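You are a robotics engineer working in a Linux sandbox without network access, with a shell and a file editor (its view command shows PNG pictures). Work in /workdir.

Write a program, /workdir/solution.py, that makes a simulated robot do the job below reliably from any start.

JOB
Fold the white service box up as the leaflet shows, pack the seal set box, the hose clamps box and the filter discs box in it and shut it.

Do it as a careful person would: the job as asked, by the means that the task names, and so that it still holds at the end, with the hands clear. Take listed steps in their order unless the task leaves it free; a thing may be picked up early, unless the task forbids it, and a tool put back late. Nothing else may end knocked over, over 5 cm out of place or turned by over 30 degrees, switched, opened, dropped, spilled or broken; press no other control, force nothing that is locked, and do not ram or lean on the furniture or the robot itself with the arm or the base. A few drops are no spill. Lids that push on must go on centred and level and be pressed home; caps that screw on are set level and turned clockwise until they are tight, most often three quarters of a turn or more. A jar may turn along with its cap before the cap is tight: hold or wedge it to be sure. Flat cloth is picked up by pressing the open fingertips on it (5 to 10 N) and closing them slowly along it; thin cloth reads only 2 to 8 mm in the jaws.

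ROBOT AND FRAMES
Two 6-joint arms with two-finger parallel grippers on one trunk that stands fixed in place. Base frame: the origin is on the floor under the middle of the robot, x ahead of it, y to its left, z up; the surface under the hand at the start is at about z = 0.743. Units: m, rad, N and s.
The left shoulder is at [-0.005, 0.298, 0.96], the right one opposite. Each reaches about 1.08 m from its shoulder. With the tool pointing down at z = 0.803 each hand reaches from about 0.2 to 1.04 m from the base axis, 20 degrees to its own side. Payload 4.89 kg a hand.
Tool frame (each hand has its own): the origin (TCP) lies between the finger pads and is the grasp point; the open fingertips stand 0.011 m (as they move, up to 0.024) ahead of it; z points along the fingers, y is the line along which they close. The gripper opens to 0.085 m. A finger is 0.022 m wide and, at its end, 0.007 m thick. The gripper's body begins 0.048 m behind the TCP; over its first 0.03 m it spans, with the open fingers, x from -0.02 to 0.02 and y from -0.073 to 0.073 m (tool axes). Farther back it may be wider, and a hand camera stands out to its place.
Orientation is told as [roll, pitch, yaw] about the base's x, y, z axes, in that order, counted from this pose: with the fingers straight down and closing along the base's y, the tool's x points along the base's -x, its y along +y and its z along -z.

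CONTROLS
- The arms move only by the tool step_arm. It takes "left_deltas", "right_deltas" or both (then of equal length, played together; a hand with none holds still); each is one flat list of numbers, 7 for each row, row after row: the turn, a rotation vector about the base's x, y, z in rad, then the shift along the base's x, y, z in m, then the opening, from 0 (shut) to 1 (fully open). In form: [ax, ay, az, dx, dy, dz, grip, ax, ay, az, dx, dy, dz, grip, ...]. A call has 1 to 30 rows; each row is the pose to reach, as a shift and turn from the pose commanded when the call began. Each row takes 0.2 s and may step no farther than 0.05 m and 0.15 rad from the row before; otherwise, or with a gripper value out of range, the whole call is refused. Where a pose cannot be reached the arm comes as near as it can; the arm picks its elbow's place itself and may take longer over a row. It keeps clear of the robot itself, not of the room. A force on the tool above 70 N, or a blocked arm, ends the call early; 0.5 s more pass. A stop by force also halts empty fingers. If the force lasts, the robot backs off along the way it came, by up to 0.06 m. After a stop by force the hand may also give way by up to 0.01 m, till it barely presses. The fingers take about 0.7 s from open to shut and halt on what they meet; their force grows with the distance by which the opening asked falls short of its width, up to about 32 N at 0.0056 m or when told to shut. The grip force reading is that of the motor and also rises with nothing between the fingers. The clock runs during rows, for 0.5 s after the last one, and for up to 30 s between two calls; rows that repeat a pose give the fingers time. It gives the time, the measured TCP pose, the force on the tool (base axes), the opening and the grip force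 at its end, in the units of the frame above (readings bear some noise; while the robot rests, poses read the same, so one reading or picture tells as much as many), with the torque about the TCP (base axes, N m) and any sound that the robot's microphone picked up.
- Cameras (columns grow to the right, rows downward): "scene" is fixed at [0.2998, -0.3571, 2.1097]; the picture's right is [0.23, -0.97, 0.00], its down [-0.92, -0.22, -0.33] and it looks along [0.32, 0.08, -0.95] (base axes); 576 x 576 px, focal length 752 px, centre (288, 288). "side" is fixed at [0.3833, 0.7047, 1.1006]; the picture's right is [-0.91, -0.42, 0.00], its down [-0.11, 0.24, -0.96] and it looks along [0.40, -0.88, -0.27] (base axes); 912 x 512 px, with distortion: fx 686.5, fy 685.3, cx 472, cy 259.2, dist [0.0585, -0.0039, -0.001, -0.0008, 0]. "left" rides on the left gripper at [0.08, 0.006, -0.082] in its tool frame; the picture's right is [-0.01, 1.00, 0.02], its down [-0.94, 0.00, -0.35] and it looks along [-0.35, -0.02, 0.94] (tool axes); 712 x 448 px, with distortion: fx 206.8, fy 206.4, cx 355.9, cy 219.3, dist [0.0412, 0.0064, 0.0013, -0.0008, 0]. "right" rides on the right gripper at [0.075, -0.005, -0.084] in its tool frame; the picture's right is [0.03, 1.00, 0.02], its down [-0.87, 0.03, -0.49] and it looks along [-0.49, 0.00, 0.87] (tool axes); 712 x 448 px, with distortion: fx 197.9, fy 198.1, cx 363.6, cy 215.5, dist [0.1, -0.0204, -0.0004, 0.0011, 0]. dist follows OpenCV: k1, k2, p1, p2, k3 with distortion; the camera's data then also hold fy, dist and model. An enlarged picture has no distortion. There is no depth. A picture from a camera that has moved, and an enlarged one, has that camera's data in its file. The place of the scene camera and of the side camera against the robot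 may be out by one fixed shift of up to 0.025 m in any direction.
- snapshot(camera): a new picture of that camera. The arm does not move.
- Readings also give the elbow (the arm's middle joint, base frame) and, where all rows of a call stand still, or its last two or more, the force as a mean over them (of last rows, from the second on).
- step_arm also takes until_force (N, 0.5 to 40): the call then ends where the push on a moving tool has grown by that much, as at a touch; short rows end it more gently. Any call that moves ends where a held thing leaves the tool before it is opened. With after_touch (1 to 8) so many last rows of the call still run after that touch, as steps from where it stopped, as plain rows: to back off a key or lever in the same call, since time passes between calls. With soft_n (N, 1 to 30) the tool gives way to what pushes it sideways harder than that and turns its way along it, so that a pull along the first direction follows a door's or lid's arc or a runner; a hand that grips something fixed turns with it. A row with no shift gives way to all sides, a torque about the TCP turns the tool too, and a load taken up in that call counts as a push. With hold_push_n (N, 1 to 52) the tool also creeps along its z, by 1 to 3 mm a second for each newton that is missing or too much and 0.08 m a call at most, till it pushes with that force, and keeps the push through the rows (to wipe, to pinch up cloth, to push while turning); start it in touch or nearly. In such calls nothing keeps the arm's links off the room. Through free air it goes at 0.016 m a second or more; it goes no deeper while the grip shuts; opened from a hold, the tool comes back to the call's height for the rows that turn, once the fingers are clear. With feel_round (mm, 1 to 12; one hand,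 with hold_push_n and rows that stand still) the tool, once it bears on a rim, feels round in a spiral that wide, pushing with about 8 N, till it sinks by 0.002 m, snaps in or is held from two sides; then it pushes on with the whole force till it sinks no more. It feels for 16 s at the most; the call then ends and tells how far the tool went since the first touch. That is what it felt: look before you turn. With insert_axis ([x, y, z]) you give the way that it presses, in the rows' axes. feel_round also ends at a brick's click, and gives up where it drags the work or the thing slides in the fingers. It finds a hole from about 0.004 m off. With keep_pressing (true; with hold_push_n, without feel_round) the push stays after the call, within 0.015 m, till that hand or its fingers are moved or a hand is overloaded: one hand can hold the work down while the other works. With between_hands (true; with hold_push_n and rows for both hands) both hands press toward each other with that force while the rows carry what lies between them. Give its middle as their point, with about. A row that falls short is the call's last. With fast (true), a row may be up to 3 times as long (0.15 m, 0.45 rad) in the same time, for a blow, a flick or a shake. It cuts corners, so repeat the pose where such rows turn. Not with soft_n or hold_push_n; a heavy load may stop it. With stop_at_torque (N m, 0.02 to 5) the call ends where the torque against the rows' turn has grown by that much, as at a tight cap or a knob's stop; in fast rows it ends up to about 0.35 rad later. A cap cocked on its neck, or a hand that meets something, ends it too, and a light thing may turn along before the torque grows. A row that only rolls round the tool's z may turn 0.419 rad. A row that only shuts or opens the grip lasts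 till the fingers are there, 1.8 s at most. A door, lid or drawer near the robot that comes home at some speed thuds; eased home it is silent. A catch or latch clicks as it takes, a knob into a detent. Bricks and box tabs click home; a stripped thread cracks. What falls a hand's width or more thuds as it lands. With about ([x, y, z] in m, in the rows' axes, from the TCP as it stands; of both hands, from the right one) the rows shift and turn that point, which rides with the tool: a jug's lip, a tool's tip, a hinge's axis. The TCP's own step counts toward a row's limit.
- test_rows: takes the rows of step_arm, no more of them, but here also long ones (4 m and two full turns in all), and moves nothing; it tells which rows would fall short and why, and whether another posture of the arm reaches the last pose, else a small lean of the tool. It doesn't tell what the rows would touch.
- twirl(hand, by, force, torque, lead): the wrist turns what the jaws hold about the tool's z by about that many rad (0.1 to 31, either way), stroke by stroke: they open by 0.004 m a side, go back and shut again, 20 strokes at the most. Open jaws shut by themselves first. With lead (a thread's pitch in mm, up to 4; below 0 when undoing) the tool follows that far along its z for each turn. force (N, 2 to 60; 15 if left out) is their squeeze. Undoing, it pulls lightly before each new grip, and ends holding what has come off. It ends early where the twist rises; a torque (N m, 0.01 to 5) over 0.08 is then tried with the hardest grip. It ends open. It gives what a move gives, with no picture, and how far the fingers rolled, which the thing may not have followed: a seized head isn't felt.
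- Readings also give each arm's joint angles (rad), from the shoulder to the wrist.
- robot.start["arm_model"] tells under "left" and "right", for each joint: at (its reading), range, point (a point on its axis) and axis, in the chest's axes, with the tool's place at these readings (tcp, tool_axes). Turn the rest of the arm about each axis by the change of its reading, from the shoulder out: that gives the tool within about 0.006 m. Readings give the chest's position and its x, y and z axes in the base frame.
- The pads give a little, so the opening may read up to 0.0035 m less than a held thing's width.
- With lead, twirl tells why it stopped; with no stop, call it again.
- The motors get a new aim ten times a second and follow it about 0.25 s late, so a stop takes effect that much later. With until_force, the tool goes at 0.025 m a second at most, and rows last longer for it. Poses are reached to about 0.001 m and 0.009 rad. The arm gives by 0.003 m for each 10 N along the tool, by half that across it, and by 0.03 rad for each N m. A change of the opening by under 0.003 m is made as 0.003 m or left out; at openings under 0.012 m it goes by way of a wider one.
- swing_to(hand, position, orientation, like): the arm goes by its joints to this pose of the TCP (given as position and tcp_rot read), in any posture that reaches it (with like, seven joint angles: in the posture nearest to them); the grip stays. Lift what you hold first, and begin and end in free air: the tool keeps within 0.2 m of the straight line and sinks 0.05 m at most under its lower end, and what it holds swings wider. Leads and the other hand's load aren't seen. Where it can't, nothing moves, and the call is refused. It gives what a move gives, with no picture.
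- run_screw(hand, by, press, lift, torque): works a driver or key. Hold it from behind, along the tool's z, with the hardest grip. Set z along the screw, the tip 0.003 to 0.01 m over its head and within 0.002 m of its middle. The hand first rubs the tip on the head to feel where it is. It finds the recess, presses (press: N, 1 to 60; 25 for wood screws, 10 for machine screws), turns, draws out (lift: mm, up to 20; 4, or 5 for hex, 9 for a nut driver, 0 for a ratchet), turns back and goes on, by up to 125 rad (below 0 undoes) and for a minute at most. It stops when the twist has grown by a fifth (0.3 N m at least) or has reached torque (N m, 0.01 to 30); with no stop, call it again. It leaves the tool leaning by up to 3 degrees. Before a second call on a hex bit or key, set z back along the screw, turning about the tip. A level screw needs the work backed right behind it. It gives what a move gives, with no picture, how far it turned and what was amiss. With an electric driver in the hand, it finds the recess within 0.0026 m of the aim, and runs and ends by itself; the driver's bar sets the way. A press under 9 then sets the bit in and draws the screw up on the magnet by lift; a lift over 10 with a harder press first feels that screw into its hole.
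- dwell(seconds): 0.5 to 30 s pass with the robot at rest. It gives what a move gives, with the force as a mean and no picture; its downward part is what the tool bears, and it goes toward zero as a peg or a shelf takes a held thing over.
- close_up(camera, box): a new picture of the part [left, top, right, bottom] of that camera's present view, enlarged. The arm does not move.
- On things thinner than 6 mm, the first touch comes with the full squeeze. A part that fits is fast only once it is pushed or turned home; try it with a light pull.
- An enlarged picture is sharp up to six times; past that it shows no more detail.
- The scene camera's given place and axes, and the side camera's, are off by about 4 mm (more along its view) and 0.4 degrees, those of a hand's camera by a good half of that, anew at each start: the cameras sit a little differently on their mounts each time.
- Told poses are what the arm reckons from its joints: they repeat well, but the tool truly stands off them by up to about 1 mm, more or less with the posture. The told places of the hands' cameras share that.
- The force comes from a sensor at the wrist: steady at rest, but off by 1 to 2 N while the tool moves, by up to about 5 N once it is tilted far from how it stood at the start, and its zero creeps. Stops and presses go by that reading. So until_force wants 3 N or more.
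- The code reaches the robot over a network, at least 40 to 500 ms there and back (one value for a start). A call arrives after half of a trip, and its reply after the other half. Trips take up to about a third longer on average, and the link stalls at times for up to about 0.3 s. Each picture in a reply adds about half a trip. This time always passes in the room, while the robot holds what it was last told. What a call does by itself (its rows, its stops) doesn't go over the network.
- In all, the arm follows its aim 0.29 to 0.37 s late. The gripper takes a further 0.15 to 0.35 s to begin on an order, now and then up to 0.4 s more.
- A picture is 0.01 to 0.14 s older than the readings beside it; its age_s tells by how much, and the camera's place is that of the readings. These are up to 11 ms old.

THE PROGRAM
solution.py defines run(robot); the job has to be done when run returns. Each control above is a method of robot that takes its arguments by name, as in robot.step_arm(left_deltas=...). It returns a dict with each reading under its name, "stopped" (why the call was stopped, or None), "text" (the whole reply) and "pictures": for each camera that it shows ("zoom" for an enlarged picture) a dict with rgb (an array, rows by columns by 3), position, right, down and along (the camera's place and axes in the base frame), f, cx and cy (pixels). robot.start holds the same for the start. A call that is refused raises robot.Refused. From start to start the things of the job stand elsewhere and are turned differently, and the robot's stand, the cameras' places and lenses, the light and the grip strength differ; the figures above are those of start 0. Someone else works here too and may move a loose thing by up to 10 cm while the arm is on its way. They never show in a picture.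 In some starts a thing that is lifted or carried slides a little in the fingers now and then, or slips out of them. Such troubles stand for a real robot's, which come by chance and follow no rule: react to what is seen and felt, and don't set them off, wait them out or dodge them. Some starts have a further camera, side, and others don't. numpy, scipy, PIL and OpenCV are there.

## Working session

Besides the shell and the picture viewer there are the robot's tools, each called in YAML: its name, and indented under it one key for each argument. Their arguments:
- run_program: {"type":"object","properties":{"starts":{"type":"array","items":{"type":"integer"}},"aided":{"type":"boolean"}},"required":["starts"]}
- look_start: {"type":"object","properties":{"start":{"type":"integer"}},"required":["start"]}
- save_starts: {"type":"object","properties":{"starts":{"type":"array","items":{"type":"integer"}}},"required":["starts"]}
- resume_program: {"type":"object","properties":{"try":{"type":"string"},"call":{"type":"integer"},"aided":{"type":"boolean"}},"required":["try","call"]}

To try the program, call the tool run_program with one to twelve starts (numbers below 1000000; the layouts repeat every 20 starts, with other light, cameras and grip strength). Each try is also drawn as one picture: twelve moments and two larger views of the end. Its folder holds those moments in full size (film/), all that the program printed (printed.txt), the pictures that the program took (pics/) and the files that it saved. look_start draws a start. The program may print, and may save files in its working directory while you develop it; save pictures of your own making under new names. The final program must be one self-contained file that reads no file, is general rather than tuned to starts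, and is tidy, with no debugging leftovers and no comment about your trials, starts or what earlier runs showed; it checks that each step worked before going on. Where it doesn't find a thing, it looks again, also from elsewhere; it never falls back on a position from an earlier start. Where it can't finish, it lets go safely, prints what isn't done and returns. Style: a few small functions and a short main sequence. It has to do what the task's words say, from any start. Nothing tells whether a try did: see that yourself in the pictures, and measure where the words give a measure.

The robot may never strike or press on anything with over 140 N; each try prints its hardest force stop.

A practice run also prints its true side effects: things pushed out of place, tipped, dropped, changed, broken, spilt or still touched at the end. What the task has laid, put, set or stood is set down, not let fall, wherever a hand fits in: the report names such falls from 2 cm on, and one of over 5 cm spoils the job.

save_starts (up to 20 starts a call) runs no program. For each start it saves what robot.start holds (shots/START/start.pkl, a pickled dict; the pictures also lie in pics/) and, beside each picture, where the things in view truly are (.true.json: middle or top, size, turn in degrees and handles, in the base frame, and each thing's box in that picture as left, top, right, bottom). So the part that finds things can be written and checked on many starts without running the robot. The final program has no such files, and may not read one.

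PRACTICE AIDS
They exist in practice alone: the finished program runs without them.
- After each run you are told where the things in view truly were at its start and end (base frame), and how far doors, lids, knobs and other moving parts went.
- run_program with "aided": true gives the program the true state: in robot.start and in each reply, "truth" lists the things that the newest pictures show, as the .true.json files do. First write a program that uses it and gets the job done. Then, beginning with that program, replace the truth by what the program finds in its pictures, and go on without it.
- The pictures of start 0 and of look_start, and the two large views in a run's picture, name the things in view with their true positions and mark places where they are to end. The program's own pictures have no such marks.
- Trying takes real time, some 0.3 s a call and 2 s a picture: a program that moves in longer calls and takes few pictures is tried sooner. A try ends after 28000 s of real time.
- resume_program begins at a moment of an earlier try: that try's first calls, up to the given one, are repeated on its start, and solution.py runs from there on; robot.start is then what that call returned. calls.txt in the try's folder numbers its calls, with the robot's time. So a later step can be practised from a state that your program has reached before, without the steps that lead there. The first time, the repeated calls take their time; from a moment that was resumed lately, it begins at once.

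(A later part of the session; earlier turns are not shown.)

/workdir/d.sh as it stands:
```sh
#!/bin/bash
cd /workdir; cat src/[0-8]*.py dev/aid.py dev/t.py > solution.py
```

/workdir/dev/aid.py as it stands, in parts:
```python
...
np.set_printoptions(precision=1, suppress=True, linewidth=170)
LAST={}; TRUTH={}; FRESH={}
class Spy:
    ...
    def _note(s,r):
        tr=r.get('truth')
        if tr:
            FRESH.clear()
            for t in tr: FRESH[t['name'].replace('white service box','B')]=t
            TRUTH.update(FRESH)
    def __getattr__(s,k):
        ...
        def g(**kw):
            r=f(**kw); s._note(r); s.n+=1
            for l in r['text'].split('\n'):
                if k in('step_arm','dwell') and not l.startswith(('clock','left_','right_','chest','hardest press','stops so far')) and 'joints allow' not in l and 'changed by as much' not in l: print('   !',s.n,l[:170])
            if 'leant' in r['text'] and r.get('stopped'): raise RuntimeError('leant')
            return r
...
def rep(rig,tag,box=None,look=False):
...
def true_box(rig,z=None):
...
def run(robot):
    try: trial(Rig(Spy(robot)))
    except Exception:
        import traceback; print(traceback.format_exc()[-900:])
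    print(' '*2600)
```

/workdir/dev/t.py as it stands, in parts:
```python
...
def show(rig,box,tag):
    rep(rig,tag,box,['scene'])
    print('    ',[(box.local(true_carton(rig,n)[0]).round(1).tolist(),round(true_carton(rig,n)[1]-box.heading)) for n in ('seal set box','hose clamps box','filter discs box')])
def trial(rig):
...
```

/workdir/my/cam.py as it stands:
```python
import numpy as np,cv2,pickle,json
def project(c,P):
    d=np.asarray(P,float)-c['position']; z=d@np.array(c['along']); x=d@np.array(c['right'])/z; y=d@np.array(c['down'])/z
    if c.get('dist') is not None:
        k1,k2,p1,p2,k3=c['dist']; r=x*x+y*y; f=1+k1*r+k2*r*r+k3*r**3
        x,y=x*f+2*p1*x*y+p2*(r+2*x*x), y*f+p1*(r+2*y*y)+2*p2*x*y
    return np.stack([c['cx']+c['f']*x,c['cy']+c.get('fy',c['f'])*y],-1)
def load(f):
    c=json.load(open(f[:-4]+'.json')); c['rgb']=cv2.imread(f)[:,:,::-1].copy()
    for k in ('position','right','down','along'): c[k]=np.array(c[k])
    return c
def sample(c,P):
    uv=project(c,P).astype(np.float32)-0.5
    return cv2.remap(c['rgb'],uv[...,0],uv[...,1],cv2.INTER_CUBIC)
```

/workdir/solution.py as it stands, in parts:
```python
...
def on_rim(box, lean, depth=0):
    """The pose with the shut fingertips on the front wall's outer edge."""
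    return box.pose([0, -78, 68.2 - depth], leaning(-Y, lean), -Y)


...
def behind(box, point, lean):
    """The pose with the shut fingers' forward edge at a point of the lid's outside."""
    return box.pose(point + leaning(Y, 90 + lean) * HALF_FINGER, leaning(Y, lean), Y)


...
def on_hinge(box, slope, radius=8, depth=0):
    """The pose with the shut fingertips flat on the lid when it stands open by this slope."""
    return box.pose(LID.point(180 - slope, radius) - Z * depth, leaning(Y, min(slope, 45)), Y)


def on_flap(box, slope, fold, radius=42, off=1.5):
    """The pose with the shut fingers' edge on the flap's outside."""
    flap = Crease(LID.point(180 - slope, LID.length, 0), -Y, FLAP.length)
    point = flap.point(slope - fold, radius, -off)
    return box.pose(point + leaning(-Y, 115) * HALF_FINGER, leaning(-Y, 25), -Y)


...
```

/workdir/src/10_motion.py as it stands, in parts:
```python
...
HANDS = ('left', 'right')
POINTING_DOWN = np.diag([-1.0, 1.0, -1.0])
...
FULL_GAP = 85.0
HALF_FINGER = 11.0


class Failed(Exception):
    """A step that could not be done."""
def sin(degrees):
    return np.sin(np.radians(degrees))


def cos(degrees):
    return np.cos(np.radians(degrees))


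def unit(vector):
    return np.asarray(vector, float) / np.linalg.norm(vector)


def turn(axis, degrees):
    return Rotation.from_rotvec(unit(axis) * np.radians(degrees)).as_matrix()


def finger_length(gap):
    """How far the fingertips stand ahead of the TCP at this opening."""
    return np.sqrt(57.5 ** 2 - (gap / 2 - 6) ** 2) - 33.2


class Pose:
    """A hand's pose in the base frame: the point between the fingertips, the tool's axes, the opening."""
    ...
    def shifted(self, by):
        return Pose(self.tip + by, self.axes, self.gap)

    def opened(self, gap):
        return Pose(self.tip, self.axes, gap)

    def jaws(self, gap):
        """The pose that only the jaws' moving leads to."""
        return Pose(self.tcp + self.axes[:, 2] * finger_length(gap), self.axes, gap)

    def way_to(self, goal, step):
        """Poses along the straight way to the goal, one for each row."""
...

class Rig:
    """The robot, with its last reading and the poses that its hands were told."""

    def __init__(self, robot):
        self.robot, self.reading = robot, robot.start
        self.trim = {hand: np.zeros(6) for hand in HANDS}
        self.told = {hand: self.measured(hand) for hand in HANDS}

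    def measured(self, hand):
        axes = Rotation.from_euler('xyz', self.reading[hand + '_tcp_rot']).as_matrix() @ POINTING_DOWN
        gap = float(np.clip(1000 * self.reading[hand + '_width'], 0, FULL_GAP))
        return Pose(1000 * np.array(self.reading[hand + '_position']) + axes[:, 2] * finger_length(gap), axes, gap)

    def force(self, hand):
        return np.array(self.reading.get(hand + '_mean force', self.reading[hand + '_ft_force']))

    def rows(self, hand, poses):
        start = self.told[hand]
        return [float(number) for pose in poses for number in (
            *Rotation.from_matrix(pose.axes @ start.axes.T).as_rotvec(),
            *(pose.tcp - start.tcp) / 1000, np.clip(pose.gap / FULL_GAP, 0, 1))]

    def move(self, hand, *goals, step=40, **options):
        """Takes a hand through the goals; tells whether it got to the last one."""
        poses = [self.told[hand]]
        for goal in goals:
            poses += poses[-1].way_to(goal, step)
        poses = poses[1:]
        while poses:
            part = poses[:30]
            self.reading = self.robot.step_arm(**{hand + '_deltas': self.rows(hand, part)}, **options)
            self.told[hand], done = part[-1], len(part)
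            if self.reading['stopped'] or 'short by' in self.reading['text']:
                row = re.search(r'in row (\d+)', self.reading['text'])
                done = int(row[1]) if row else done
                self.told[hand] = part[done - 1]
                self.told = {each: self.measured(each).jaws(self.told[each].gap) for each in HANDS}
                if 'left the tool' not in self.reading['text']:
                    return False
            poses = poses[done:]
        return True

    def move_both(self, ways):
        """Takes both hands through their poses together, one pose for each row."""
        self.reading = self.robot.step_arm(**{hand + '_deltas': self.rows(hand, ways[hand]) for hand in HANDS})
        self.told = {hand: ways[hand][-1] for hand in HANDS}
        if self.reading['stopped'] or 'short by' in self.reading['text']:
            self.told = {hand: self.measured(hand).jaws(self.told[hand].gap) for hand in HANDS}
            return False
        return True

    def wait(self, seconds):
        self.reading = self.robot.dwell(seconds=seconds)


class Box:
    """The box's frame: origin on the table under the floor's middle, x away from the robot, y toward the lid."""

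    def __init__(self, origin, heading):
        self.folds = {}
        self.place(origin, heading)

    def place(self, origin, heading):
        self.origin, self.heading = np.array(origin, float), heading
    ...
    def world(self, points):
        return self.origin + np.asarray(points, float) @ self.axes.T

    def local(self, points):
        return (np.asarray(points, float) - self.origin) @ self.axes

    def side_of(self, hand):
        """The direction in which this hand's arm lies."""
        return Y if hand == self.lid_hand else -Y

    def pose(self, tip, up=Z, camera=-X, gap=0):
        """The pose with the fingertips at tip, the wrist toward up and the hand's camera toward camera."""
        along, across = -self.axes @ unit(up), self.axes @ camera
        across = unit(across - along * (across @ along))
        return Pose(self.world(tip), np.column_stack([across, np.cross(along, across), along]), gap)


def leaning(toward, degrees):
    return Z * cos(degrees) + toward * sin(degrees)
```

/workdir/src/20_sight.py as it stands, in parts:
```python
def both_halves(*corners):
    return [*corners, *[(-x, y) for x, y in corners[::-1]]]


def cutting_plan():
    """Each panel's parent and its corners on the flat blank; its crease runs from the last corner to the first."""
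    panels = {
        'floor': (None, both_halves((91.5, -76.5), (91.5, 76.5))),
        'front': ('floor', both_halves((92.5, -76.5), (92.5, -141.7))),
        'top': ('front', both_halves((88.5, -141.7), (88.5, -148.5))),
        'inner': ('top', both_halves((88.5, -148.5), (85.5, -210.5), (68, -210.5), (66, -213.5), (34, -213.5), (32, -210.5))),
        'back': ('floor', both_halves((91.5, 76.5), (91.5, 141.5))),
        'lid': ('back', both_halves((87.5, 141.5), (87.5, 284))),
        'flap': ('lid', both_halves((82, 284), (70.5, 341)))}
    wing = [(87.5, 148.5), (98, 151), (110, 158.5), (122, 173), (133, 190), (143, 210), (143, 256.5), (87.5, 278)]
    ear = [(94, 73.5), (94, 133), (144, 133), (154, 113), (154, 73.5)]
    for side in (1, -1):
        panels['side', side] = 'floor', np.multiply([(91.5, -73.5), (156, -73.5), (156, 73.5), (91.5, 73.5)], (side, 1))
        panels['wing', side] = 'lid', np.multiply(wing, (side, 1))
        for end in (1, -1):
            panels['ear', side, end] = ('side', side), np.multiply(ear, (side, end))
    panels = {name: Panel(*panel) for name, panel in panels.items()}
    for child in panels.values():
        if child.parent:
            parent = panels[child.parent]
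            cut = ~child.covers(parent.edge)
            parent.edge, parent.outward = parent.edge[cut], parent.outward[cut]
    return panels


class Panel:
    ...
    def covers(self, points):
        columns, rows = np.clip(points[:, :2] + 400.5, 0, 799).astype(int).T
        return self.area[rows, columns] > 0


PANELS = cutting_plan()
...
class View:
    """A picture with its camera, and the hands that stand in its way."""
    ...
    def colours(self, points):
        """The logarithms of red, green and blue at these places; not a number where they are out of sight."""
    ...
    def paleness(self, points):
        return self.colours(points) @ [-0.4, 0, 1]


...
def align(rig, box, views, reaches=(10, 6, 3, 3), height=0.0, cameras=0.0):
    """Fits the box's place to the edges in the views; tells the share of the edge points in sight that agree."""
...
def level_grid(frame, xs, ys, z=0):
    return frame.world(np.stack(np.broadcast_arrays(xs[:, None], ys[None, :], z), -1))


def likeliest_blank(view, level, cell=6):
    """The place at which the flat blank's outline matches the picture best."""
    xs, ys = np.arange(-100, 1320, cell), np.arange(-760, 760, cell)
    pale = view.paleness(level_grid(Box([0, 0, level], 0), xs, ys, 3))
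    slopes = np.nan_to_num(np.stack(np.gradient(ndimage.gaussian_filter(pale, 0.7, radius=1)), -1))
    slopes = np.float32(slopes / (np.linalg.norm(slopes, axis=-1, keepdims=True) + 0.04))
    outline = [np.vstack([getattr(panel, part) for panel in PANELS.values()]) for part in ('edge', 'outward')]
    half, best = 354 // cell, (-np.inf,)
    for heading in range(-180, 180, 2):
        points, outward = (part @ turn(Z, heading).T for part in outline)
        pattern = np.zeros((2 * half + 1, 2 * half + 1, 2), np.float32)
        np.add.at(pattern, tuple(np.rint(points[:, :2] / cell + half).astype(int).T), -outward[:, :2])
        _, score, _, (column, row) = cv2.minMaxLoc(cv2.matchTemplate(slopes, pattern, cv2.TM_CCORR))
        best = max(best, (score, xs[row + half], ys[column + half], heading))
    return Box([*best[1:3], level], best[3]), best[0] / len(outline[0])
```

```bash
cd /workdir && cp -r src keep/src_044 && python3 - <<'E'
s=open('src/10_motion.py').read()
i=s.index("class Rig:"); j=s.index("class Box:")
s=s[:i]+'''class Rig:
    """The robot, with its last reading and the poses that its hands were told."""

    def __init__(self, robot):
        self.robot, self.reading, self.table, self.clicks = robot, robot.start, None, 0
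        self.trim = {hand: np.zeros(6) for hand in HANDS}
        self.told = {hand: self.measured(hand) for hand in HANDS}

    def measured(self, hand):
        axes = Rotation.from_euler('xyz', self.reading[hand + '_tcp_rot']).as_matrix() @ POINTING_DOWN
        gap = float(np.clip(1000 * self.reading[hand + '_width'], 0, FULL_GAP))
        return Pose(1000 * np.array(self.reading[hand + '_position']) + axes[:, 2] * finger_length(gap), axes, gap)

    def force(self, hand):
        return np.array(self.reading.get(hand + '_mean force', self.reading[hand + '_ft_force']))

    def room(self, pose):
        """How far the right forearm stays clear of the ledge over the table's right end when its hand has this pose."""
        wrist = pose.tcp - 242 * pose.axes[:, 2]
        x, y, _ = wrist - RIGHT_BASE
        aside = turn(Z, np.degrees(np.arctan2(y, x) - np.arcsin(134 / np.hypot(x, y)))) @ Y
        _, along, height = self.table.local(wrist - 127 * aside - 100 * unit(np.cross(pose.axes[:, 2], aside)))
        return max(along + TABLE_WIDTH - 215, height - 480)

    def rows(self, hand, poses):
        start = self.told[hand]
        if hand == 'right' and self.table and min(map(self.room, poses)) < min(0, self.room(start) - 5):
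            raise Failed('the right arm would come too near the wall')
        return [float(number) for pose in poses for number in (
            *Rotation.from_matrix(pose.axes @ start.axes.T).as_rotvec(),
            *(pose.tcp - start.tcp) / 1000, np.clip(pose.gap / FULL_GAP, 0, 1))]

    def follow(self, ways, **options):
        """Takes hands through their poses together, one for each row; tells whether an awaited touch ended that."""
        while any(ways.values()):
            self.reading = self.robot.step_arm(
                **{hand + '_deltas': self.rows(hand, way[:30]) for hand, way in ways.items()}, **options)
            text = self.reading['text']
            self.clicks += text.count('click')
            row = re.search(r'stopped in row (\\d+)', text)
            done = int(row[1]) if row else 30
            self.told.update({hand: way[:done][-1] for hand, way in ways.items()})
            ways = {hand: way[done:] for hand, way in ways.items()}
            if self.reading['stopped'] or 'short by' in text:
                self.told = {hand: self.measured(hand).jaws(self.told[hand].gap) for hand in HANDS}
                if self.reading['stopped'] and 'until_force' in options:
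                    return True
                if 'left the tool' not in text:
                    raise Failed(self.reading['stopped'] or 'a pose is out of reach')
        return False

    def move(self, hand, *goals, step=40, **options):
        poses = [self.told[hand]]
        for goal in goals:
            poses += poses[-1].way_to(goal, step)
        return self.follow({hand: poses[1:]}, **options)

    def wait(self, seconds):
        self.reading = self.robot.dwell(seconds=seconds)


'''+s[j:]
s=s.replace("HALF_FINGER = 11.0\n","HALF_FINGER = 11.0\nRIGHT_BASE = np.array([60, -420, 960])\nTABLE_WIDTH = 1200\n")
open('src/10_motion.py','w').write(s)
s=open('src/20_sight.py').read()
s=s.replace("both_halves((91.5, -76.5), (91.5, 76.5))),","both_halves((91.5, 76.5), (91.5, -76.5))),")
open('src/20_sight.py','w').write(s)
E
cat > src/30_hands.py <<'E'


def travel(rig, box, hand, goal, height=140):
    """Up, across at this height over the table, and down to the goal."""
    level = box.origin[2] + height
    start, end = [pose.shifted(Z * max(0, level - pose.tip[2])) for pose in (rig.told[hand], goal)]
    way = [start, end, end, end, goal]
    if start.axes[:, 0] @ end.axes[:, 0] < -0.3:
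        middle = Pose((start.tip + end.tip) / 2, POINTING_DOWN, goal.gap)
        way.insert(1, middle)
    rig.move(hand, *way)


def stand_by(rig, box, hand, height=140):
    own = box.side_of(hand)
    travel(rig, box, hand, box.pose(Y * 85 + own * 305 + Z * 220, leaning(own, 15)), height)


def look(rig, camera):
    return View(rig, camera, rig.robot.snapshot(camera=camera)['pictures'][camera])


def look_at(rig, box, hand, target, up, camera=-X, distance=200):
    travel(rig, box, hand, box.pose(target + up * distance, up, camera, FULL_GAP))
    return look(rig, hand)


def bear_on(rig, box, hand, touch, newtons, height=140):
    """Sets the fingers down at a pose and presses straight down."""
    travel(rig, box, hand, touch.shifted(Z * 10), height)
    free = rig.force(hand)
    rig.move(hand, touch.shifted(-Z * newtons / 5), step=3)
    for _ in range(4):
        spare = rig.force(hand) - free - Z * newtons
        if np.abs(spare).max() < 4:
            return
        rig.move(hand, rig.told[hand].shifted(spare / [5, 5, 3]), step=2)


def on_card(box, hand, point, lean, camera=1):
    """The pose with an edge of the shut fingertips on a point and the hand leaning to its own side."""
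    own = box.side_of(hand)
    return box.pose(point - leaning(own, lean + 90) * HALF_FINGER, leaning(own, lean), own * camera)


def hold(rig, box, hand, x, y, lean, newtons=32):
    """Pins the card to the table."""
    bear_on(rig, box, hand, on_card(box, hand, [x, y, 3], lean), newtons)
E
cat > src/25_table.py <<'E'


def woodenness(view, box, points):
    """1 where these places have the hue of the table around the flat blank, 0 where they have the card's."""
    hue = lambda places: view.colours(places) @ [[1, 0], [-1, 1], [0, -1]]
    rim = np.vstack([panel.edge + panel.outward * 25 for panel in PANELS.values()])
    card = np.nanmedian(hue(box.world(rim * [0.4, 0.8, 2])), axis=0)
    around = hue(box.world(rim)) - card
    wood = np.nanmedian(around[around.sum(1) > np.nanpercentile(around.sum(1), 60)], axis=0)
    return (hue(points) - card) @ wood / (wood @ wood)


def find_table(box, views):
    """The table's frame, with its origin at the near left corner, or None where an edge doesn't show."""
    grid = level_grid(Box(box.origin, 0), np.arange(-800, 800, 4), np.arange(-1000, 1000, 4))
    blank = np.any([panel.covers(box.local(grid.reshape(-1, 3))) for panel in PANELS.values()], 0)
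    blank = ndimage.binary_dilation(blank.reshape(grid.shape[:2]), iterations=3)
    slopes = np.nan_to_num(np.nanmean([slopes_of(np.where(blank, np.nan, np.clip(woodenness(view, box, grid), -0.5, 1.5)))
                                       for view in views], 0))

    def sharpest_line(heading, offsets, span):
        frame = Box([800, 1000, 0], heading)
        rows, columns, _ = np.moveaxis(np.rint(level_grid(frame, offsets, span) / 4).astype(int), -1, 0)
        scores = (slopes[rows.clip(0, 399), columns.clip(0, 499)] @ frame.axes[:2, 0]).mean(1)
        return scores.max(), heading, offsets[scores.argmax()]
E
cat > src/40_fold.py <<'E'


class Crease:
    """A level crease, and the card that lies outward of it."""

    def __init__(self, hinge, outward, length):
        self.hinge, self.outward, self.length = np.array(hinge, float), outward, length

    def point(self, degrees, radius, below=1.5):
        """A point on the card's underside when it is folded by so much."""
        return self.hinge + leaning(self.outward, 90 - degrees) * radius + leaning(self.outward, 180 - degrees) * below


FRONT = Crease([0, -76.5, 1.5], -Y, 133.5)
WALL_TOP = Crease([0, -76.5, 66.7], -Y, 68.3)
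INNER = Crease([0, -69.7, 66.7], -Y, 61.5)
BACK = Crease([0, 76.5, 1.5], Y, 264.5)
FLOOR = Crease([0, 76.5, 1.5], -Y, 153)
LID = Crease([0, 76.5, 66.5], Y, 142.5)
FLAP = Crease([0, 284, 1.5], Y, 57)


class Edge:
    """The shut fingers, set on the table beside a flat panel's edge, which they lift by friction."""

    def __init__(self, rig, box, hand, crease, up, camera):
        self.rig, self.box, self.hand, self.crease, self.up, self.camera = rig, box, hand, crease, up, camera
        self.bite = 1.5
        travel(rig, box, hand, self.finger(crease.point(0, crease.length + 6, -8)))
        self.free = rig.force(hand)
        for depth in (3.5, 5.5):
            rig.move(hand, self.finger(crease.point(0, crease.length + 6, depth)), step=3)
            if self.felt()[2] > 3:
                break
        self.depth = depth - max(0, self.felt()[2] - 3) / 3

    def felt(self):
        return (self.rig.force(self.hand) - self.free) @ self.box.axes

    def finger(self, point, lean=0):
        """The pose with the fingertips' inward edge at the point and the hand leaning outward."""
        tilt = turn(np.cross(Z, self.crease.outward), lean)
        return self.box.pose(point + tilt @ self.crease.outward * HALF_FINGER, tilt @ self.up, tilt @ self.camera)

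    def press(self):
        crease = self.crease
        against = lambda: self.finger(crease.point(0, crease.length - self.bite, self.depth))
        self.rig.move(self.hand, self.finger(crease.point(0, crease.length + 6, self.depth)), against(), step=4)
        for _ in range(4):
            missing = 8.5 - self.felt() @ crease.outward
            if missing < 1.5:
                break
            self.bite += min(2.5, missing / 3)
            self.rig.move(self.hand, against())
        print('   push', round(1.5 - self.depth, 1), round(self.bite, 1), self.felt())  #dbg

    def arc(self, degrees):
        bite = np.interp(degrees, [0, 30, 80], [self.bite, self.bite + 2, 13])
        depth = np.interp(degrees, [30, 80], [self.depth, 1.5])
        return self.finger(self.crease.point(degrees, self.crease.length - bite, depth))

    def loosen(self, degrees):
        """A first short lift, after which the edge stays off the table; then presses against it anew."""
        self.press()
        self.rig.move(self.hand, *map(self.arc, np.linspace(1, degrees, 18)))
        rep(self.rig, 'first', self.box)  #dbg
        self.rig.move(self.hand, self.finger(self.crease.point(degrees, self.crease.length + 8)),
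                      self.finger(self.crease.point(3, self.crease.length + 10)), step=12)
        self.press()


def fold_over(rig, box, hand, crease, angle, up, camera):
    """Lifts a flat panel and bends it past its place, to which it springs back."""
    edge = Edge(rig, box, hand, crease, up, camera)
    edge.loosen(24)
    rig.move(hand, *map(edge.arc, np.linspace(4, angle, 30)))
    rep(rig, 'end', box)  #dbg
    rig.wait(5)
    rig.move(hand, *map(edge.arc, np.linspace(angle, 55, 10)))


def fold_side(rig, box, side):
    hold(rig, box, box.lid_hand, -side * 22, 35, 35)
    fold_over(rig, box, box.front_hand, Crease([side * 91.5, -15, 1.5], X * side, 64.5), 155, leaning(-Y, 20), -X)


def fold_ear(rig, box, side, end):
    hand, angle = (box.lid_hand, 157) if end > 0 else (box.front_hand, 143)
    hinge = np.array([side * 91.5, end * 73.5, 13])
    behind = lambda degrees: X * side * cos(degrees) + Y * end * sin(degrees)

    def at(degrees, off=1.5):
        facing = behind(np.clip(degrees, 10, 140))
        tip = hinge + behind(degrees + 90) * 46 + behind(degrees) * off + leaning(facing, 105) * HALF_FINGER
        return box.pose(tip, leaning(facing, 15), facing)

    travel(rig, box, hand, at(-35, 8))
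    rig.move(hand, *map(at, np.linspace(-35, angle, 28)))
    rep(rig, 'end', box)  #dbg
    rig.wait(4)
    rig.move(hand, *map(at, np.linspace(angle, 65, 10)))


def square_up(rig, box, hand, side):
    """Nudges a side wall upright."""
    own = box.side_of(hand)
    at = lambda x: box.pose(X * side * (x + HALF_FINGER) + own * 20 + Z * 45, leaning(own, 20))
    travel(rig, box, hand, at(118))
    rig.move(hand, at(91.5), at(91.5), at(91.5), at(105), step=8)


def raise_front(rig, box):
    """Stands the front wall up and creases it at its top."""
    hand = box.front_hand
    edge = Edge(rig, box, hand, FRONT, Z, -Y)
    edge.loosen(32)
    radius = lambda a: np.interp(a, [0, 15, 45, 75], [133.5 - edge.bite, 131.5 - edge.bite, 128 - edge.bite, 88])
    rig.move(hand, *[edge.finger(FRONT.point(a, radius(a)), np.interp(a, [5, 65, 90], [0, 30, 15]))
                     for a in np.linspace(2, 91, 40)])
    rep(rig, 'up', box)  #dbg
    rig.move(hand, *[edge.finger(WALL_TOP.point(a, 23), np.interp(a, [90, 160, 190], [15, 0, -10]))
                     for a in np.linspace(95, 188, 14)])
    rep(rig, 'top', box)  #dbg
    rig.wait(4)
    rig.move(hand, edge.finger([0, -75, 100]), edge.finger([0, -160, 100], 10), step=8)


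def straddle(box, outer, inner):
    """The pose with one fingertip at each of these points, across the front wall."""
    across = inner - outer
    return box.pose((outer + inner) / 2, np.cross(X, across), -X, np.linalg.norm(across))


def roll_over(rig, box):
    """Rolls the inner wall over the ears between the fingers, and presses its tabs into their slots."""
    hand, level, outer = box.front_hand, INNER.point(180, 56), np.array([0, -78.5, 14])
    way = []
    for back in np.linspace(80, 0, 24):
        tip = FRONT.hinge + turn(X, back) @ (INNER.point(180, 56 + back / 6) - FRONT.hinge)
        way.append(straddle(box, tip - turn(X, -back / 5) @ (level - outer), tip))
    travel(rig, box, hand, way[0], 160)
    rig.move(hand, *way, step=8)
    rep(rig, 'level', box)  #dbg
    rig.move(hand, *[straddle(box, outer, INNER.point(a, 56)) for a in np.linspace(183, 250, 23)])
    rep(rig, '250', box)  #dbg
    rig.move(hand, straddle(box, outer + Z, outer + Z + Y * 10), step=1.5)
    rig.move(hand, rig.told[hand].opened(0))
    rep(rig, 'shut %s' % rig.measured(hand).gap, box)  #dbg
    rig.wait(4)
    rep(rig, 'later %s' % rig.measured(hand).gap, box)  #dbg
    closed = rig.measured(hand).gap < 13
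    rig.move(hand, rig.told[hand].jaws(50))
    if closed:
        bear_on(rig, box, hand, box.pose([0, -72, 68], Z, -Y), 28, 100)
    rep(rig, 'pressed', box)  #dbg


def raise_back(rig, box):
    """Stands the back wall up by the flap's far edge, and lets it spring back."""
    hand = box.lid_hand
    edge = Edge(rig, box, hand, BACK, Z, Y)
    edge.loosen(28)

    def at(degrees):
        lean = np.interp(degrees, [5, 22, 60, 97], [0, 35, 35, 20])
        radius = BACK.length - np.interp(degrees, [4, 14, 30], [edge.bite, edge.bite + 3, 17])
        return edge.finger(BACK.point(degrees, radius) - leaning(Y, lean) * 9, lean)

    rig.move(hand, *map(at, np.linspace(4, 30, 25)))
    rep(rig, '30', box)  #dbg
    rig.move(hand, *map(at, np.linspace(33, 98, 20)))
    rep(rig, 'up', box)  #dbg
    rig.move(hand, *map(at, np.linspace(98, 25, 22)), edge.finger(BACK.point(22, 285), 20))


def on_lid(box, degrees):
    return on_card(box, box.front_hand, BACK.point(degrees, 105, -1.5), 30, -1)


def lay_lid_down(rig, box):
    """Pins the lid to the table, which tips the tray up."""
    travel(rig, box, box.front_hand, on_lid(box, 65), 200)
    rig.move(box.front_hand, *[on_lid(box, a) for a in np.linspace(65, 6, 20)])
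    bear_on(rig, box, box.front_hand, on_lid(box, 0), 32, 0)


def fold_wing(rig, box, side):
    fold_over(rig, box, box.lid_hand, Crease([side * 87.5, 230, 1.5], X * side, 55.5), 161, leaning(Y, 25), -X)


def fold_flap(rig, box):
    fold_over(rig, box, box.lid_hand, FLAP, 108, Z, Y)


def set_tray_down(rig, box):
    on_floor = lambda degrees: box.pose(FLOOR.point(degrees, 45, -3), leaning(Y, 10), Y)
    rig.move(box.front_hand, *[on_lid(box, a) for a in np.linspace(0, 50, 12)])
    travel(rig, box, box.front_hand, on_floor(60), 110)
    rig.move(box.front_hand, *map(on_floor, np.linspace(60, 0, 20)))
E
cat > src/60_shut.py <<'E'


def on_rim(box, lean, depth=0):
    """The pose with the shut fingertips on the front wall's outer edge."""
    return box.pose([0, -78, 68.2 - depth], leaning(-Y, lean), -Y)


def behind(box, point):
    """The pose with the shut fingers' forward edge at a point of the lid's outside."""
    return box.pose(point + leaning(Y, 135) * HALF_FINGER, leaning(Y, 45), Y)


def on_hinge(box, slope, radius, depth=0):
    """The pose with the shut fingertips flat on the lid when it stands open by this slope."""
    return box.pose(LID.point(180 - slope, radius) - Z * depth, leaning(Y, min(slope, 45)), Y)


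def on_flap(box, slope, fold, radius=42):
    """The pose with the shut fingers' edge on the flap's outside."""
    flap = Crease(LID.point(180 - slope, LID.length, 0), -Y, FLAP.length)
    point = flap.point(slope - fold, radius, -1.5)
    return box.pose(point + leaning(-Y, 115) * HALF_FINGER, leaning(-Y, 25), -Y)


def swing_lid(rig, box):
    """Swings the lid over the tray, which the other hand holds, and pins it at its hinge."""
    hand, other = box.lid_hand, box.front_hand
    bear_on(rig, box, other, on_rim(box, 10), 20)
    travel(rig, box, hand, behind(box, BACK.point(12, 240)), 230)
    rig.move(hand, *[behind(box, BACK.point(a, np.interp(a, [40, 55, 80], [190, 145, 100]))) for a in np.linspace(14, 91, 26)])
    rep(rig, 'up', box)  #dbg
    rig.move(other, *[on_rim(box, *values) for values in np.linspace([10, 6], [42, 3], 10)])
    rig.move(hand, *[behind(box, LID.point(a, 38)) for a in np.linspace(92, 135, 12)])
    rep(rig, '135', box)  #dbg
    rig.move(hand, *[on_hinge(box, *values) for values in np.linspace([45, 27], [30, 12], 10)],
             on_hinge(box, 30, 6, 3), on_hinge(box, 30, 6, 8), step=2)
    rep(rig, 'pinned', box)  #dbg


def tuck_flap(rig, box):
    hand, other = box.front_hand, box.lid_hand
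    away = lambda *by: rig.told[hand].shifted(box.axes @ by)
    rig.move(hand, away(0, -12, 8), away(0, -55, 12), on_flap(box, 30, 30, 85), on_flap(box, 30, 30), step=15)
    rig.move(hand, *[on_flap(box, 30, fold, np.interp(fold, [55, 110], [48, 40])) for fold in np.linspace(34, 110, 19)])
    rep(rig, 'tuck', box)  #dbg
    slopes = np.linspace(29, 12, 18)
    rig.follow({other: [on_hinge(box, slope, 6, 8) for slope in slopes],
                hand: [on_flap(box, slope, np.interp(slope, [12, 20], [100, 110]), np.interp(slope, [12, 22], [17, 40]))
                       for slope in slopes]})
    rep(rig, 'in', box)  #dbg
    rig.move(hand, away(0, -15, 5), away(0, -15, 50), step=12)


def press_lid(rig, box):
    hand, other = box.front_hand, box.lid_hand
    over = lambda z: box.pose([0, -50, z], leaning(-Y, 15), -Y)
    rig.move(hand, over(135), over(100), step=12)
    rig.move(hand, over(64), step=3)
    rep(rig, 'down', box)  #dbg
    rig.move(other, rig.told[other].shifted(Z * 60), step=8)
    rig.wait(6)
    rig.move(hand, over(135), step=4)
E
```

```text
(no output)
```

```bash
cd /workdir && python3 - <<'E'
s=open('src/25_table.py').read()
i=s.index("    def sharpest_line")
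s=s[:i]+'''    def sharpest_line(heading, offsets, span):
        inward, along = turn(Z, heading).T[:2, :2]
        rows, columns = np.rint((offsets[:, None, None] * inward + span[:, None] * along) / 4 + [200, 250]).astype(int).T
        scores = (slopes[rows.clip(0, 399), columns.clip(0, 499)] @ inward).mean(0)
        return scores.max(), heading, offsets[scores.argmax()]

    score, heading, near = max(sharpest_line(heading, np.arange(-400, 0, 3), np.arange(-600, 600, 8))
                               for heading in np.arange(-50, 50, 0.5))
    other, _, left = sharpest_line(heading - 90, np.arange(-900, -250, 3), near + np.arange(10, 290, 8))
    print('table', round(score, 2), round(other, 2), heading, near, left)  #dbg
    if min(score, other) > 0.25:
        return Box(box.origin + turn(Z, heading) @ [near, -left, 0], heading)
'''
open('src/25_table.py','w').write(s)
s=open('src/20_sight.py').read()
s=s.replace('''def likeliest_blank(''','''def slopes_of(values):
    """The direction in which the values rise, nearly a unit long at any clear edge."""
    slopes = np.stack(np.gradient(ndimage.gaussian_filter(values, 0.8, radius=1)), -1)
    return slopes / (np.linalg.norm(slopes, axis=-1, keepdims=True) + 0.045)


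def likeliest_blank(''')
s=s.replace('''    pale = view.paleness(level_grid(Box([0, 0, level], 0), xs, ys, 3))
    slopes = np.nan_to_num(np.stack(np.gradient(ndimage.gaussian_filter(pale, 0.7, radius=1)), -1))
    slopes = np.float32(slopes / (np.linalg.norm(slopes, axis=-1, keepdims=True) + 0.04))
''','''    slopes = np.float32(np.nan_to_num(slopes_of(view.paleness(level_grid(Box([0, 0, level], 0), xs, ys, 3)))))
''')
open('src/20_sight.py','w').write(s)
E
cat > src/35_survey.py <<'E'


def find_blank(rig, views):
    """The flat blank's place that fits the hands' views best, and how well it does."""
    close = [view for view in views if view.camera in HANDS]
    guesses = [likeliest_blank(view, ROUGH_LEVEL)[0] for view in views]
    scores = [align(rig, box, close, (24, 16, 10, 6, 4), height=5) for box in guesses]
    print('blank', np.round(scores, 2).tolist())  #dbg
    return guesses[np.argmax(scores)]


def survey(rig):
    """Finds the blank and the table, and learns how the hands' cameras sit."""
    pictures = rig.robot.start['pictures']
    views = [View(rig, camera, pictures[camera]) for camera in ('scene', *HANDS)]
    for shift in (0, 90, -90):
        box = find_blank(rig, views)
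        room = Box(box.world([0, 55, 0]), 0)
        over_blank = lambda hand: [look_at(rig, room, hand, Y * shift / 3, Z, camera, 250) for camera in (Y, -X, -Y)]
        views = over_blank('left')
        views += [look_at(rig, room, 'left', np.array([-120, 420 + shift, 0]), Z, camera, 350) for camera in (-X, Y)]
        views += over_blank('right')
        agreed = align(rig, box, views, (24, 16, 10, 6, 3, 3), height=15, cameras=1)
        print('agreed', agreed, box.origin, box.heading, {hand: (rig.trim[hand] * np.repeat([1, 57.3], 3)).round(2).tolist() for hand in HANDS})  #dbg
        table = find_table(box, views) if agreed > 0.55 else None
        if table:
            rig.table = table
            return box
        views = [views[-1], look(rig, 'scene')]
        stand_by(rig, room, 'right', 300)
    raise Failed('the flat box or the edges of the table were not found')
E
sed -i 's/^TABLE_WIDTH = 1200/TABLE_WIDTH = 1200\nROUGH_LEVEL = 743/' src/10_motion.py
python3 - <<'E'
s=open('/workdir/dev/aid.py').read()
s=s.replace("            r=f(**kw); s._note(r); s.n+=1\n","""            r=f(**kw); s._note(r); s.n+=1
            if k=='snapshot' and LOG is not None: LOG.append(dict(n=s.n,reply={a:b for a,b in r.items() if a!='text'},truth=dict(TRUTH),fresh=list(FRESH),trim={h:v.copy() for h,v in RIG[0].trim.items()},table=RIG[0].table and (RIG[0].table.origin,RIG[0].table.heading),tag=dict(TAG)))
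""")
s=s.replace("LAST={}; TRUTH={}; FRESH={}","LAST={}; TRUTH={}; FRESH={}; LOG=[]; RIG=[]; TAG={}\nimport warnings,pickle; warnings.simplefilter('ignore')")
s=s.replace("    try: trial(Rig(Spy(robot)))","    RIG[:]=[Rig(Spy(robot))]\n    try: trial(RIG[0])")
s=s.replace("    print(' '*2600)","    pickle.dump(LOG,open('log.pkl','wb'))\n    print(' '*2600)")
open('/workdir/dev/aid.py','w').write(s)
E
cat > my/dry.py <<'E'
from off import *
import off
R=pickle.load(open('tables.pkl','rb')); R[16]=(np.array([300,639,748.]),12.5)
class Dry(Rig):
    def __init__(s,i):
        super().__init__(types.SimpleNamespace(start=pickle.load(open(f'/workdir/shots/{i}/start.pkl','rb')))); s.log=[]; s.tag=''
    def follow(s,ways,**o):
        for h,w in ways.items(): s.log+=[(s.tag,h,p) for p in w]; s.told[h]=w[-1]
    def wait(s,t): pass
    def force(s,h): return np.zeros(3)
def bear(rig,box,hand,touch,n,height=140): travel(rig,box,hand,touch,height)
off.bear_on=bear; off.rep=lambda *a:None; off.print=lambda *a:None
def reach(h,p):
    m=np.array([1,1 if h=='right' else -1,1]); C=(p.tcp-242*p.axes[:,2])*m; z=p.axes[:,2]*m
    x,y,_=C-RIGHT_BASE; aside=turn(Z,np.degrees(np.arctan2(y,x)-np.arcsin(134/np.hypot(x,y))))@Y
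    W=C-134*aside-100*unit(np.cross(z,aside)); return np.linalg.norm(W-RIGHT_BASE)
def seq(rig,box):
    L,F=box.lid_hand,box.front_hand
    for h in HANDS: stand_by(rig,box,h)
    rig.log=[]
    def do(tag,*a): rig.tag=tag+''.join(str(x)[0] for x in a[:2]); getattr(off,tag)(rig,box,*a)
    for s in (1,-1): do('fold_side',s)
    do('look_at',F,np.zeros(3),leaning(-Y,20))
    for s in (1,-1): do('fold_ear',s,-1)
    do('stand_by',L); do('hold',F,0,-10,25)
    for s in (1,-1): do('fold_ear',s,1); do('square_up',L,s)
    do('look_at',L,np.zeros(3),leaning(Y,20))
    do('stand_by',F); do('hold',L,0,30,25); do('raise_front'); do('roll_over'); do('stand_by',L); do('raise_back'); do('lay_lid_down')
    for s in (1,-1): do('fold_wing',s)
    do('fold_flap'); do('set_tray_down'); do('swing_lid'); do('tuck_flap'); do('press_lid')
if __name__=='__main__':
  rig=Dry(0); B={}
  for hd in (0,180):
    seq(rig,Box([0,0,0],hd)); B[hd]=rig.log[::2]
  for i in (0,1,7,9,14,16,15,19,3):
    T=Box(*R[i]); rig.table=T
    for yt in ((-380,-440) if i==15 else (-500,-580)):
        o=T.world([120,yt,0]); P=[(t,h,Pose(o+T.axes@p.tip,T.axes@p.axes,p.gap)) for t,h,p in B[180 if i==15 else 0]]
        f=lambda v:'%d %s'%v
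        print(i,yt,o[:2].round(),'room',f(min((rig.room(p),t) for t,h,p in P if h=='right')),*['| %s %s, %s'%(H[0],f(max((reach(h,p),t) for t,h,p in P if h==H)),f(min((reach(h,p),t) for t,h,p in P if h==H))) for H in HANDS])
E
cd my && python3 dry.py
```

```text
Traceback (most recent call last):
  File "/workdir/my/dry.py", line 34, in <module>
    seq(rig,Box([0,0,0],hd)); B[hd]=rig.log[::2]
    ~~~^^^^^^^^^^^^^^^^^^^^^
  File "/workdir/my/dry.py", line 23, in seq
    do('look_at',F,np.zeros(3),leaning(-Y,20))
    ~~^^^^^^^^^^^^^^^^^^^^^^^^^^^^^^^^^^^^^^^^
  File "/workdir/my/dry.py", line 21, in do
    def do(tag,*a): rig.tag=tag+''.join(str(x)[0] for x in a[:2]); getattr(off,tag)(rig,box,*a)
                                                                   ~~~~~~~~~~~~~~~~^^^^^^^^^^^^
  File "/workdir/src/30_hands.py", line 25, in look_at
    return look(rig, hand)
  File "/workdir/src/30_hands.py", line 20, in look
    return View(rig, camera, rig.robot.snapshot(camera=camera)['pictures'][camera])
                             ^^^^^^^^^^^^^^^^^^
AttributeError: 'types.SimpleNamespace' object has no attribute 'snapshot'
```

```bash
cd /workdir/my && sed -i 's/^off.bear_on=bear;/off.look=lambda *a:None; off.bear_on=bear;/' dry.py && python3 dry.py
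```

```text
0 -500 [671. -30.] room 45 tuck_flap | l 836 fold_ear11, 415 fold_ear-1 | r 734 fold_ear1-, 386 fold_ear--
0 -580 [ 653. -108.] room -21 tuck_flap | l 854 fold_ear11, 418 fold_wing- | r 699 fold_ear1-, 324 fold_ear--
1 -500 [399. -81.] room 84 tuck_flap | l 601 fold_ear11, 114 fold_wing- | r 498 fold_ear1-, 134 fold_ear--
1 -580 [ 393. -161.] room 38 tuck_flap | l 644 fold_ear11, 169 fold_wing- | r 471 fold_ear1-, 52 fold_ear--
7 -500 [570.  12.] room 126 tuck_flap | l 554 fold_ear11, 84 swing_lid | r 791 fold_ear1-, 356 fold_ear--
7 -580 [617. -53.] room 58 tuck_flap | l 617 fold_ear11, 136 swing_lid | r 801 fold_ear1-, 375 fold_ear--
9 -500 [564.  20.] room 38 tuck_flap | l 718 fold_ear11, 293 fold_ear-1 | r 662 set_tray_down, 342 fold_ear--
9 -580 [546. -58.] room -27 tuck_flap | l 737 fold_ear11, 297 fold_wing- | r 607 fold_ear1-, 269 fold_ear--
14 -500 [509. -50.] room 48 tuck_flap | l 707 fold_ear11, 270 fold_wing- | r 577 set_tray_down, 253 fold_ear--
14 -580 [ 488. -127.] room -7 tuck_flap | l 731 fold_ear11, 276 fold_wing- | r 529 fold_ear1-, 175 fold_ear--
16 -500 [525. 177.] room 51 tuck_flap | l 571 fold_ear11, 115 fold_wing- | r 785 fold_ear1-, 413 fold_ear--
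16 -580 [543.  99.] room -14 tuck_flap | l 600 fold_ear11, 119 fold_wing- | r 756 fold_ear1-, 360 fold_ear--
15 -380 [459. 196.] room -22 swing_lid | l 535 fold_ear1-, 84 fold_ear-- | r 695 fold_ear11, 236 fold_wing-
15 -440 [459. 136.] room -65 swing_lid | l 547 fold_ear1-, 123 fold_ear-- | r 660 fold_ear11, 188 fold_wing-
19 -500 [694.  65.] room 45 tuck_flap | l 802 fold_ear11, 381 fold_ear-1 | r 817 fold_ear1-, 457 fold_ear--
19 -580 [687. -14.] room -23 tuck_flap | l 822 fold_ear11, 381 fold_wing- | r 784 fold_ear1-, 402 fold_ear--
3 -500 [645. 134.] room 44 tuck_flap | l 721 fold_ear11, 300 fold_wing- | r 818 fold_ear1-, 465 fold_ear--
3 -580 [647.  54.] room -25 tuck_flap | l 741 fold_ear11, 297 fold_wing- | r 784 fold_ear1-, 408 fold_ear--
```

```bash
cd /workdir && cat > dev/t.py <<'E'
def trial(rig):
    box=survey(rig)
    t=true_box(rig); print('err',box.origin-t.origin,round(box.heading-t.heading,2),'table',rig.table.origin,rig.table.heading)
    if abs(rig.table.heading+4.5)<2:
        room=Box([0,0,743],0)
        for up,cam in ((Z,-X),(leaning(Y,25),-X),(leaning(-X,15),-X),(leaning(Y,45),Y)):
            print(up,cam); why=set()
            for x in (400,350,300,250,200):
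                s=''
                for y in range(400,-150,-75):
                    goal=room.pose([x,y,20],up,cam)
                    r=rig.robot.test_rows(left_deltas=rig.rows('left',[goal.shifted(X*150),goal]))
                    ok='short' not in r['text']; s+='.' if ok else 'X'; why.add(re.sub(r'[-\d.]+','',r['text'])[:300])
                print(x,s)
            print(*why,sep='\n')
E
./d.sh
```

```text
(no output)
```

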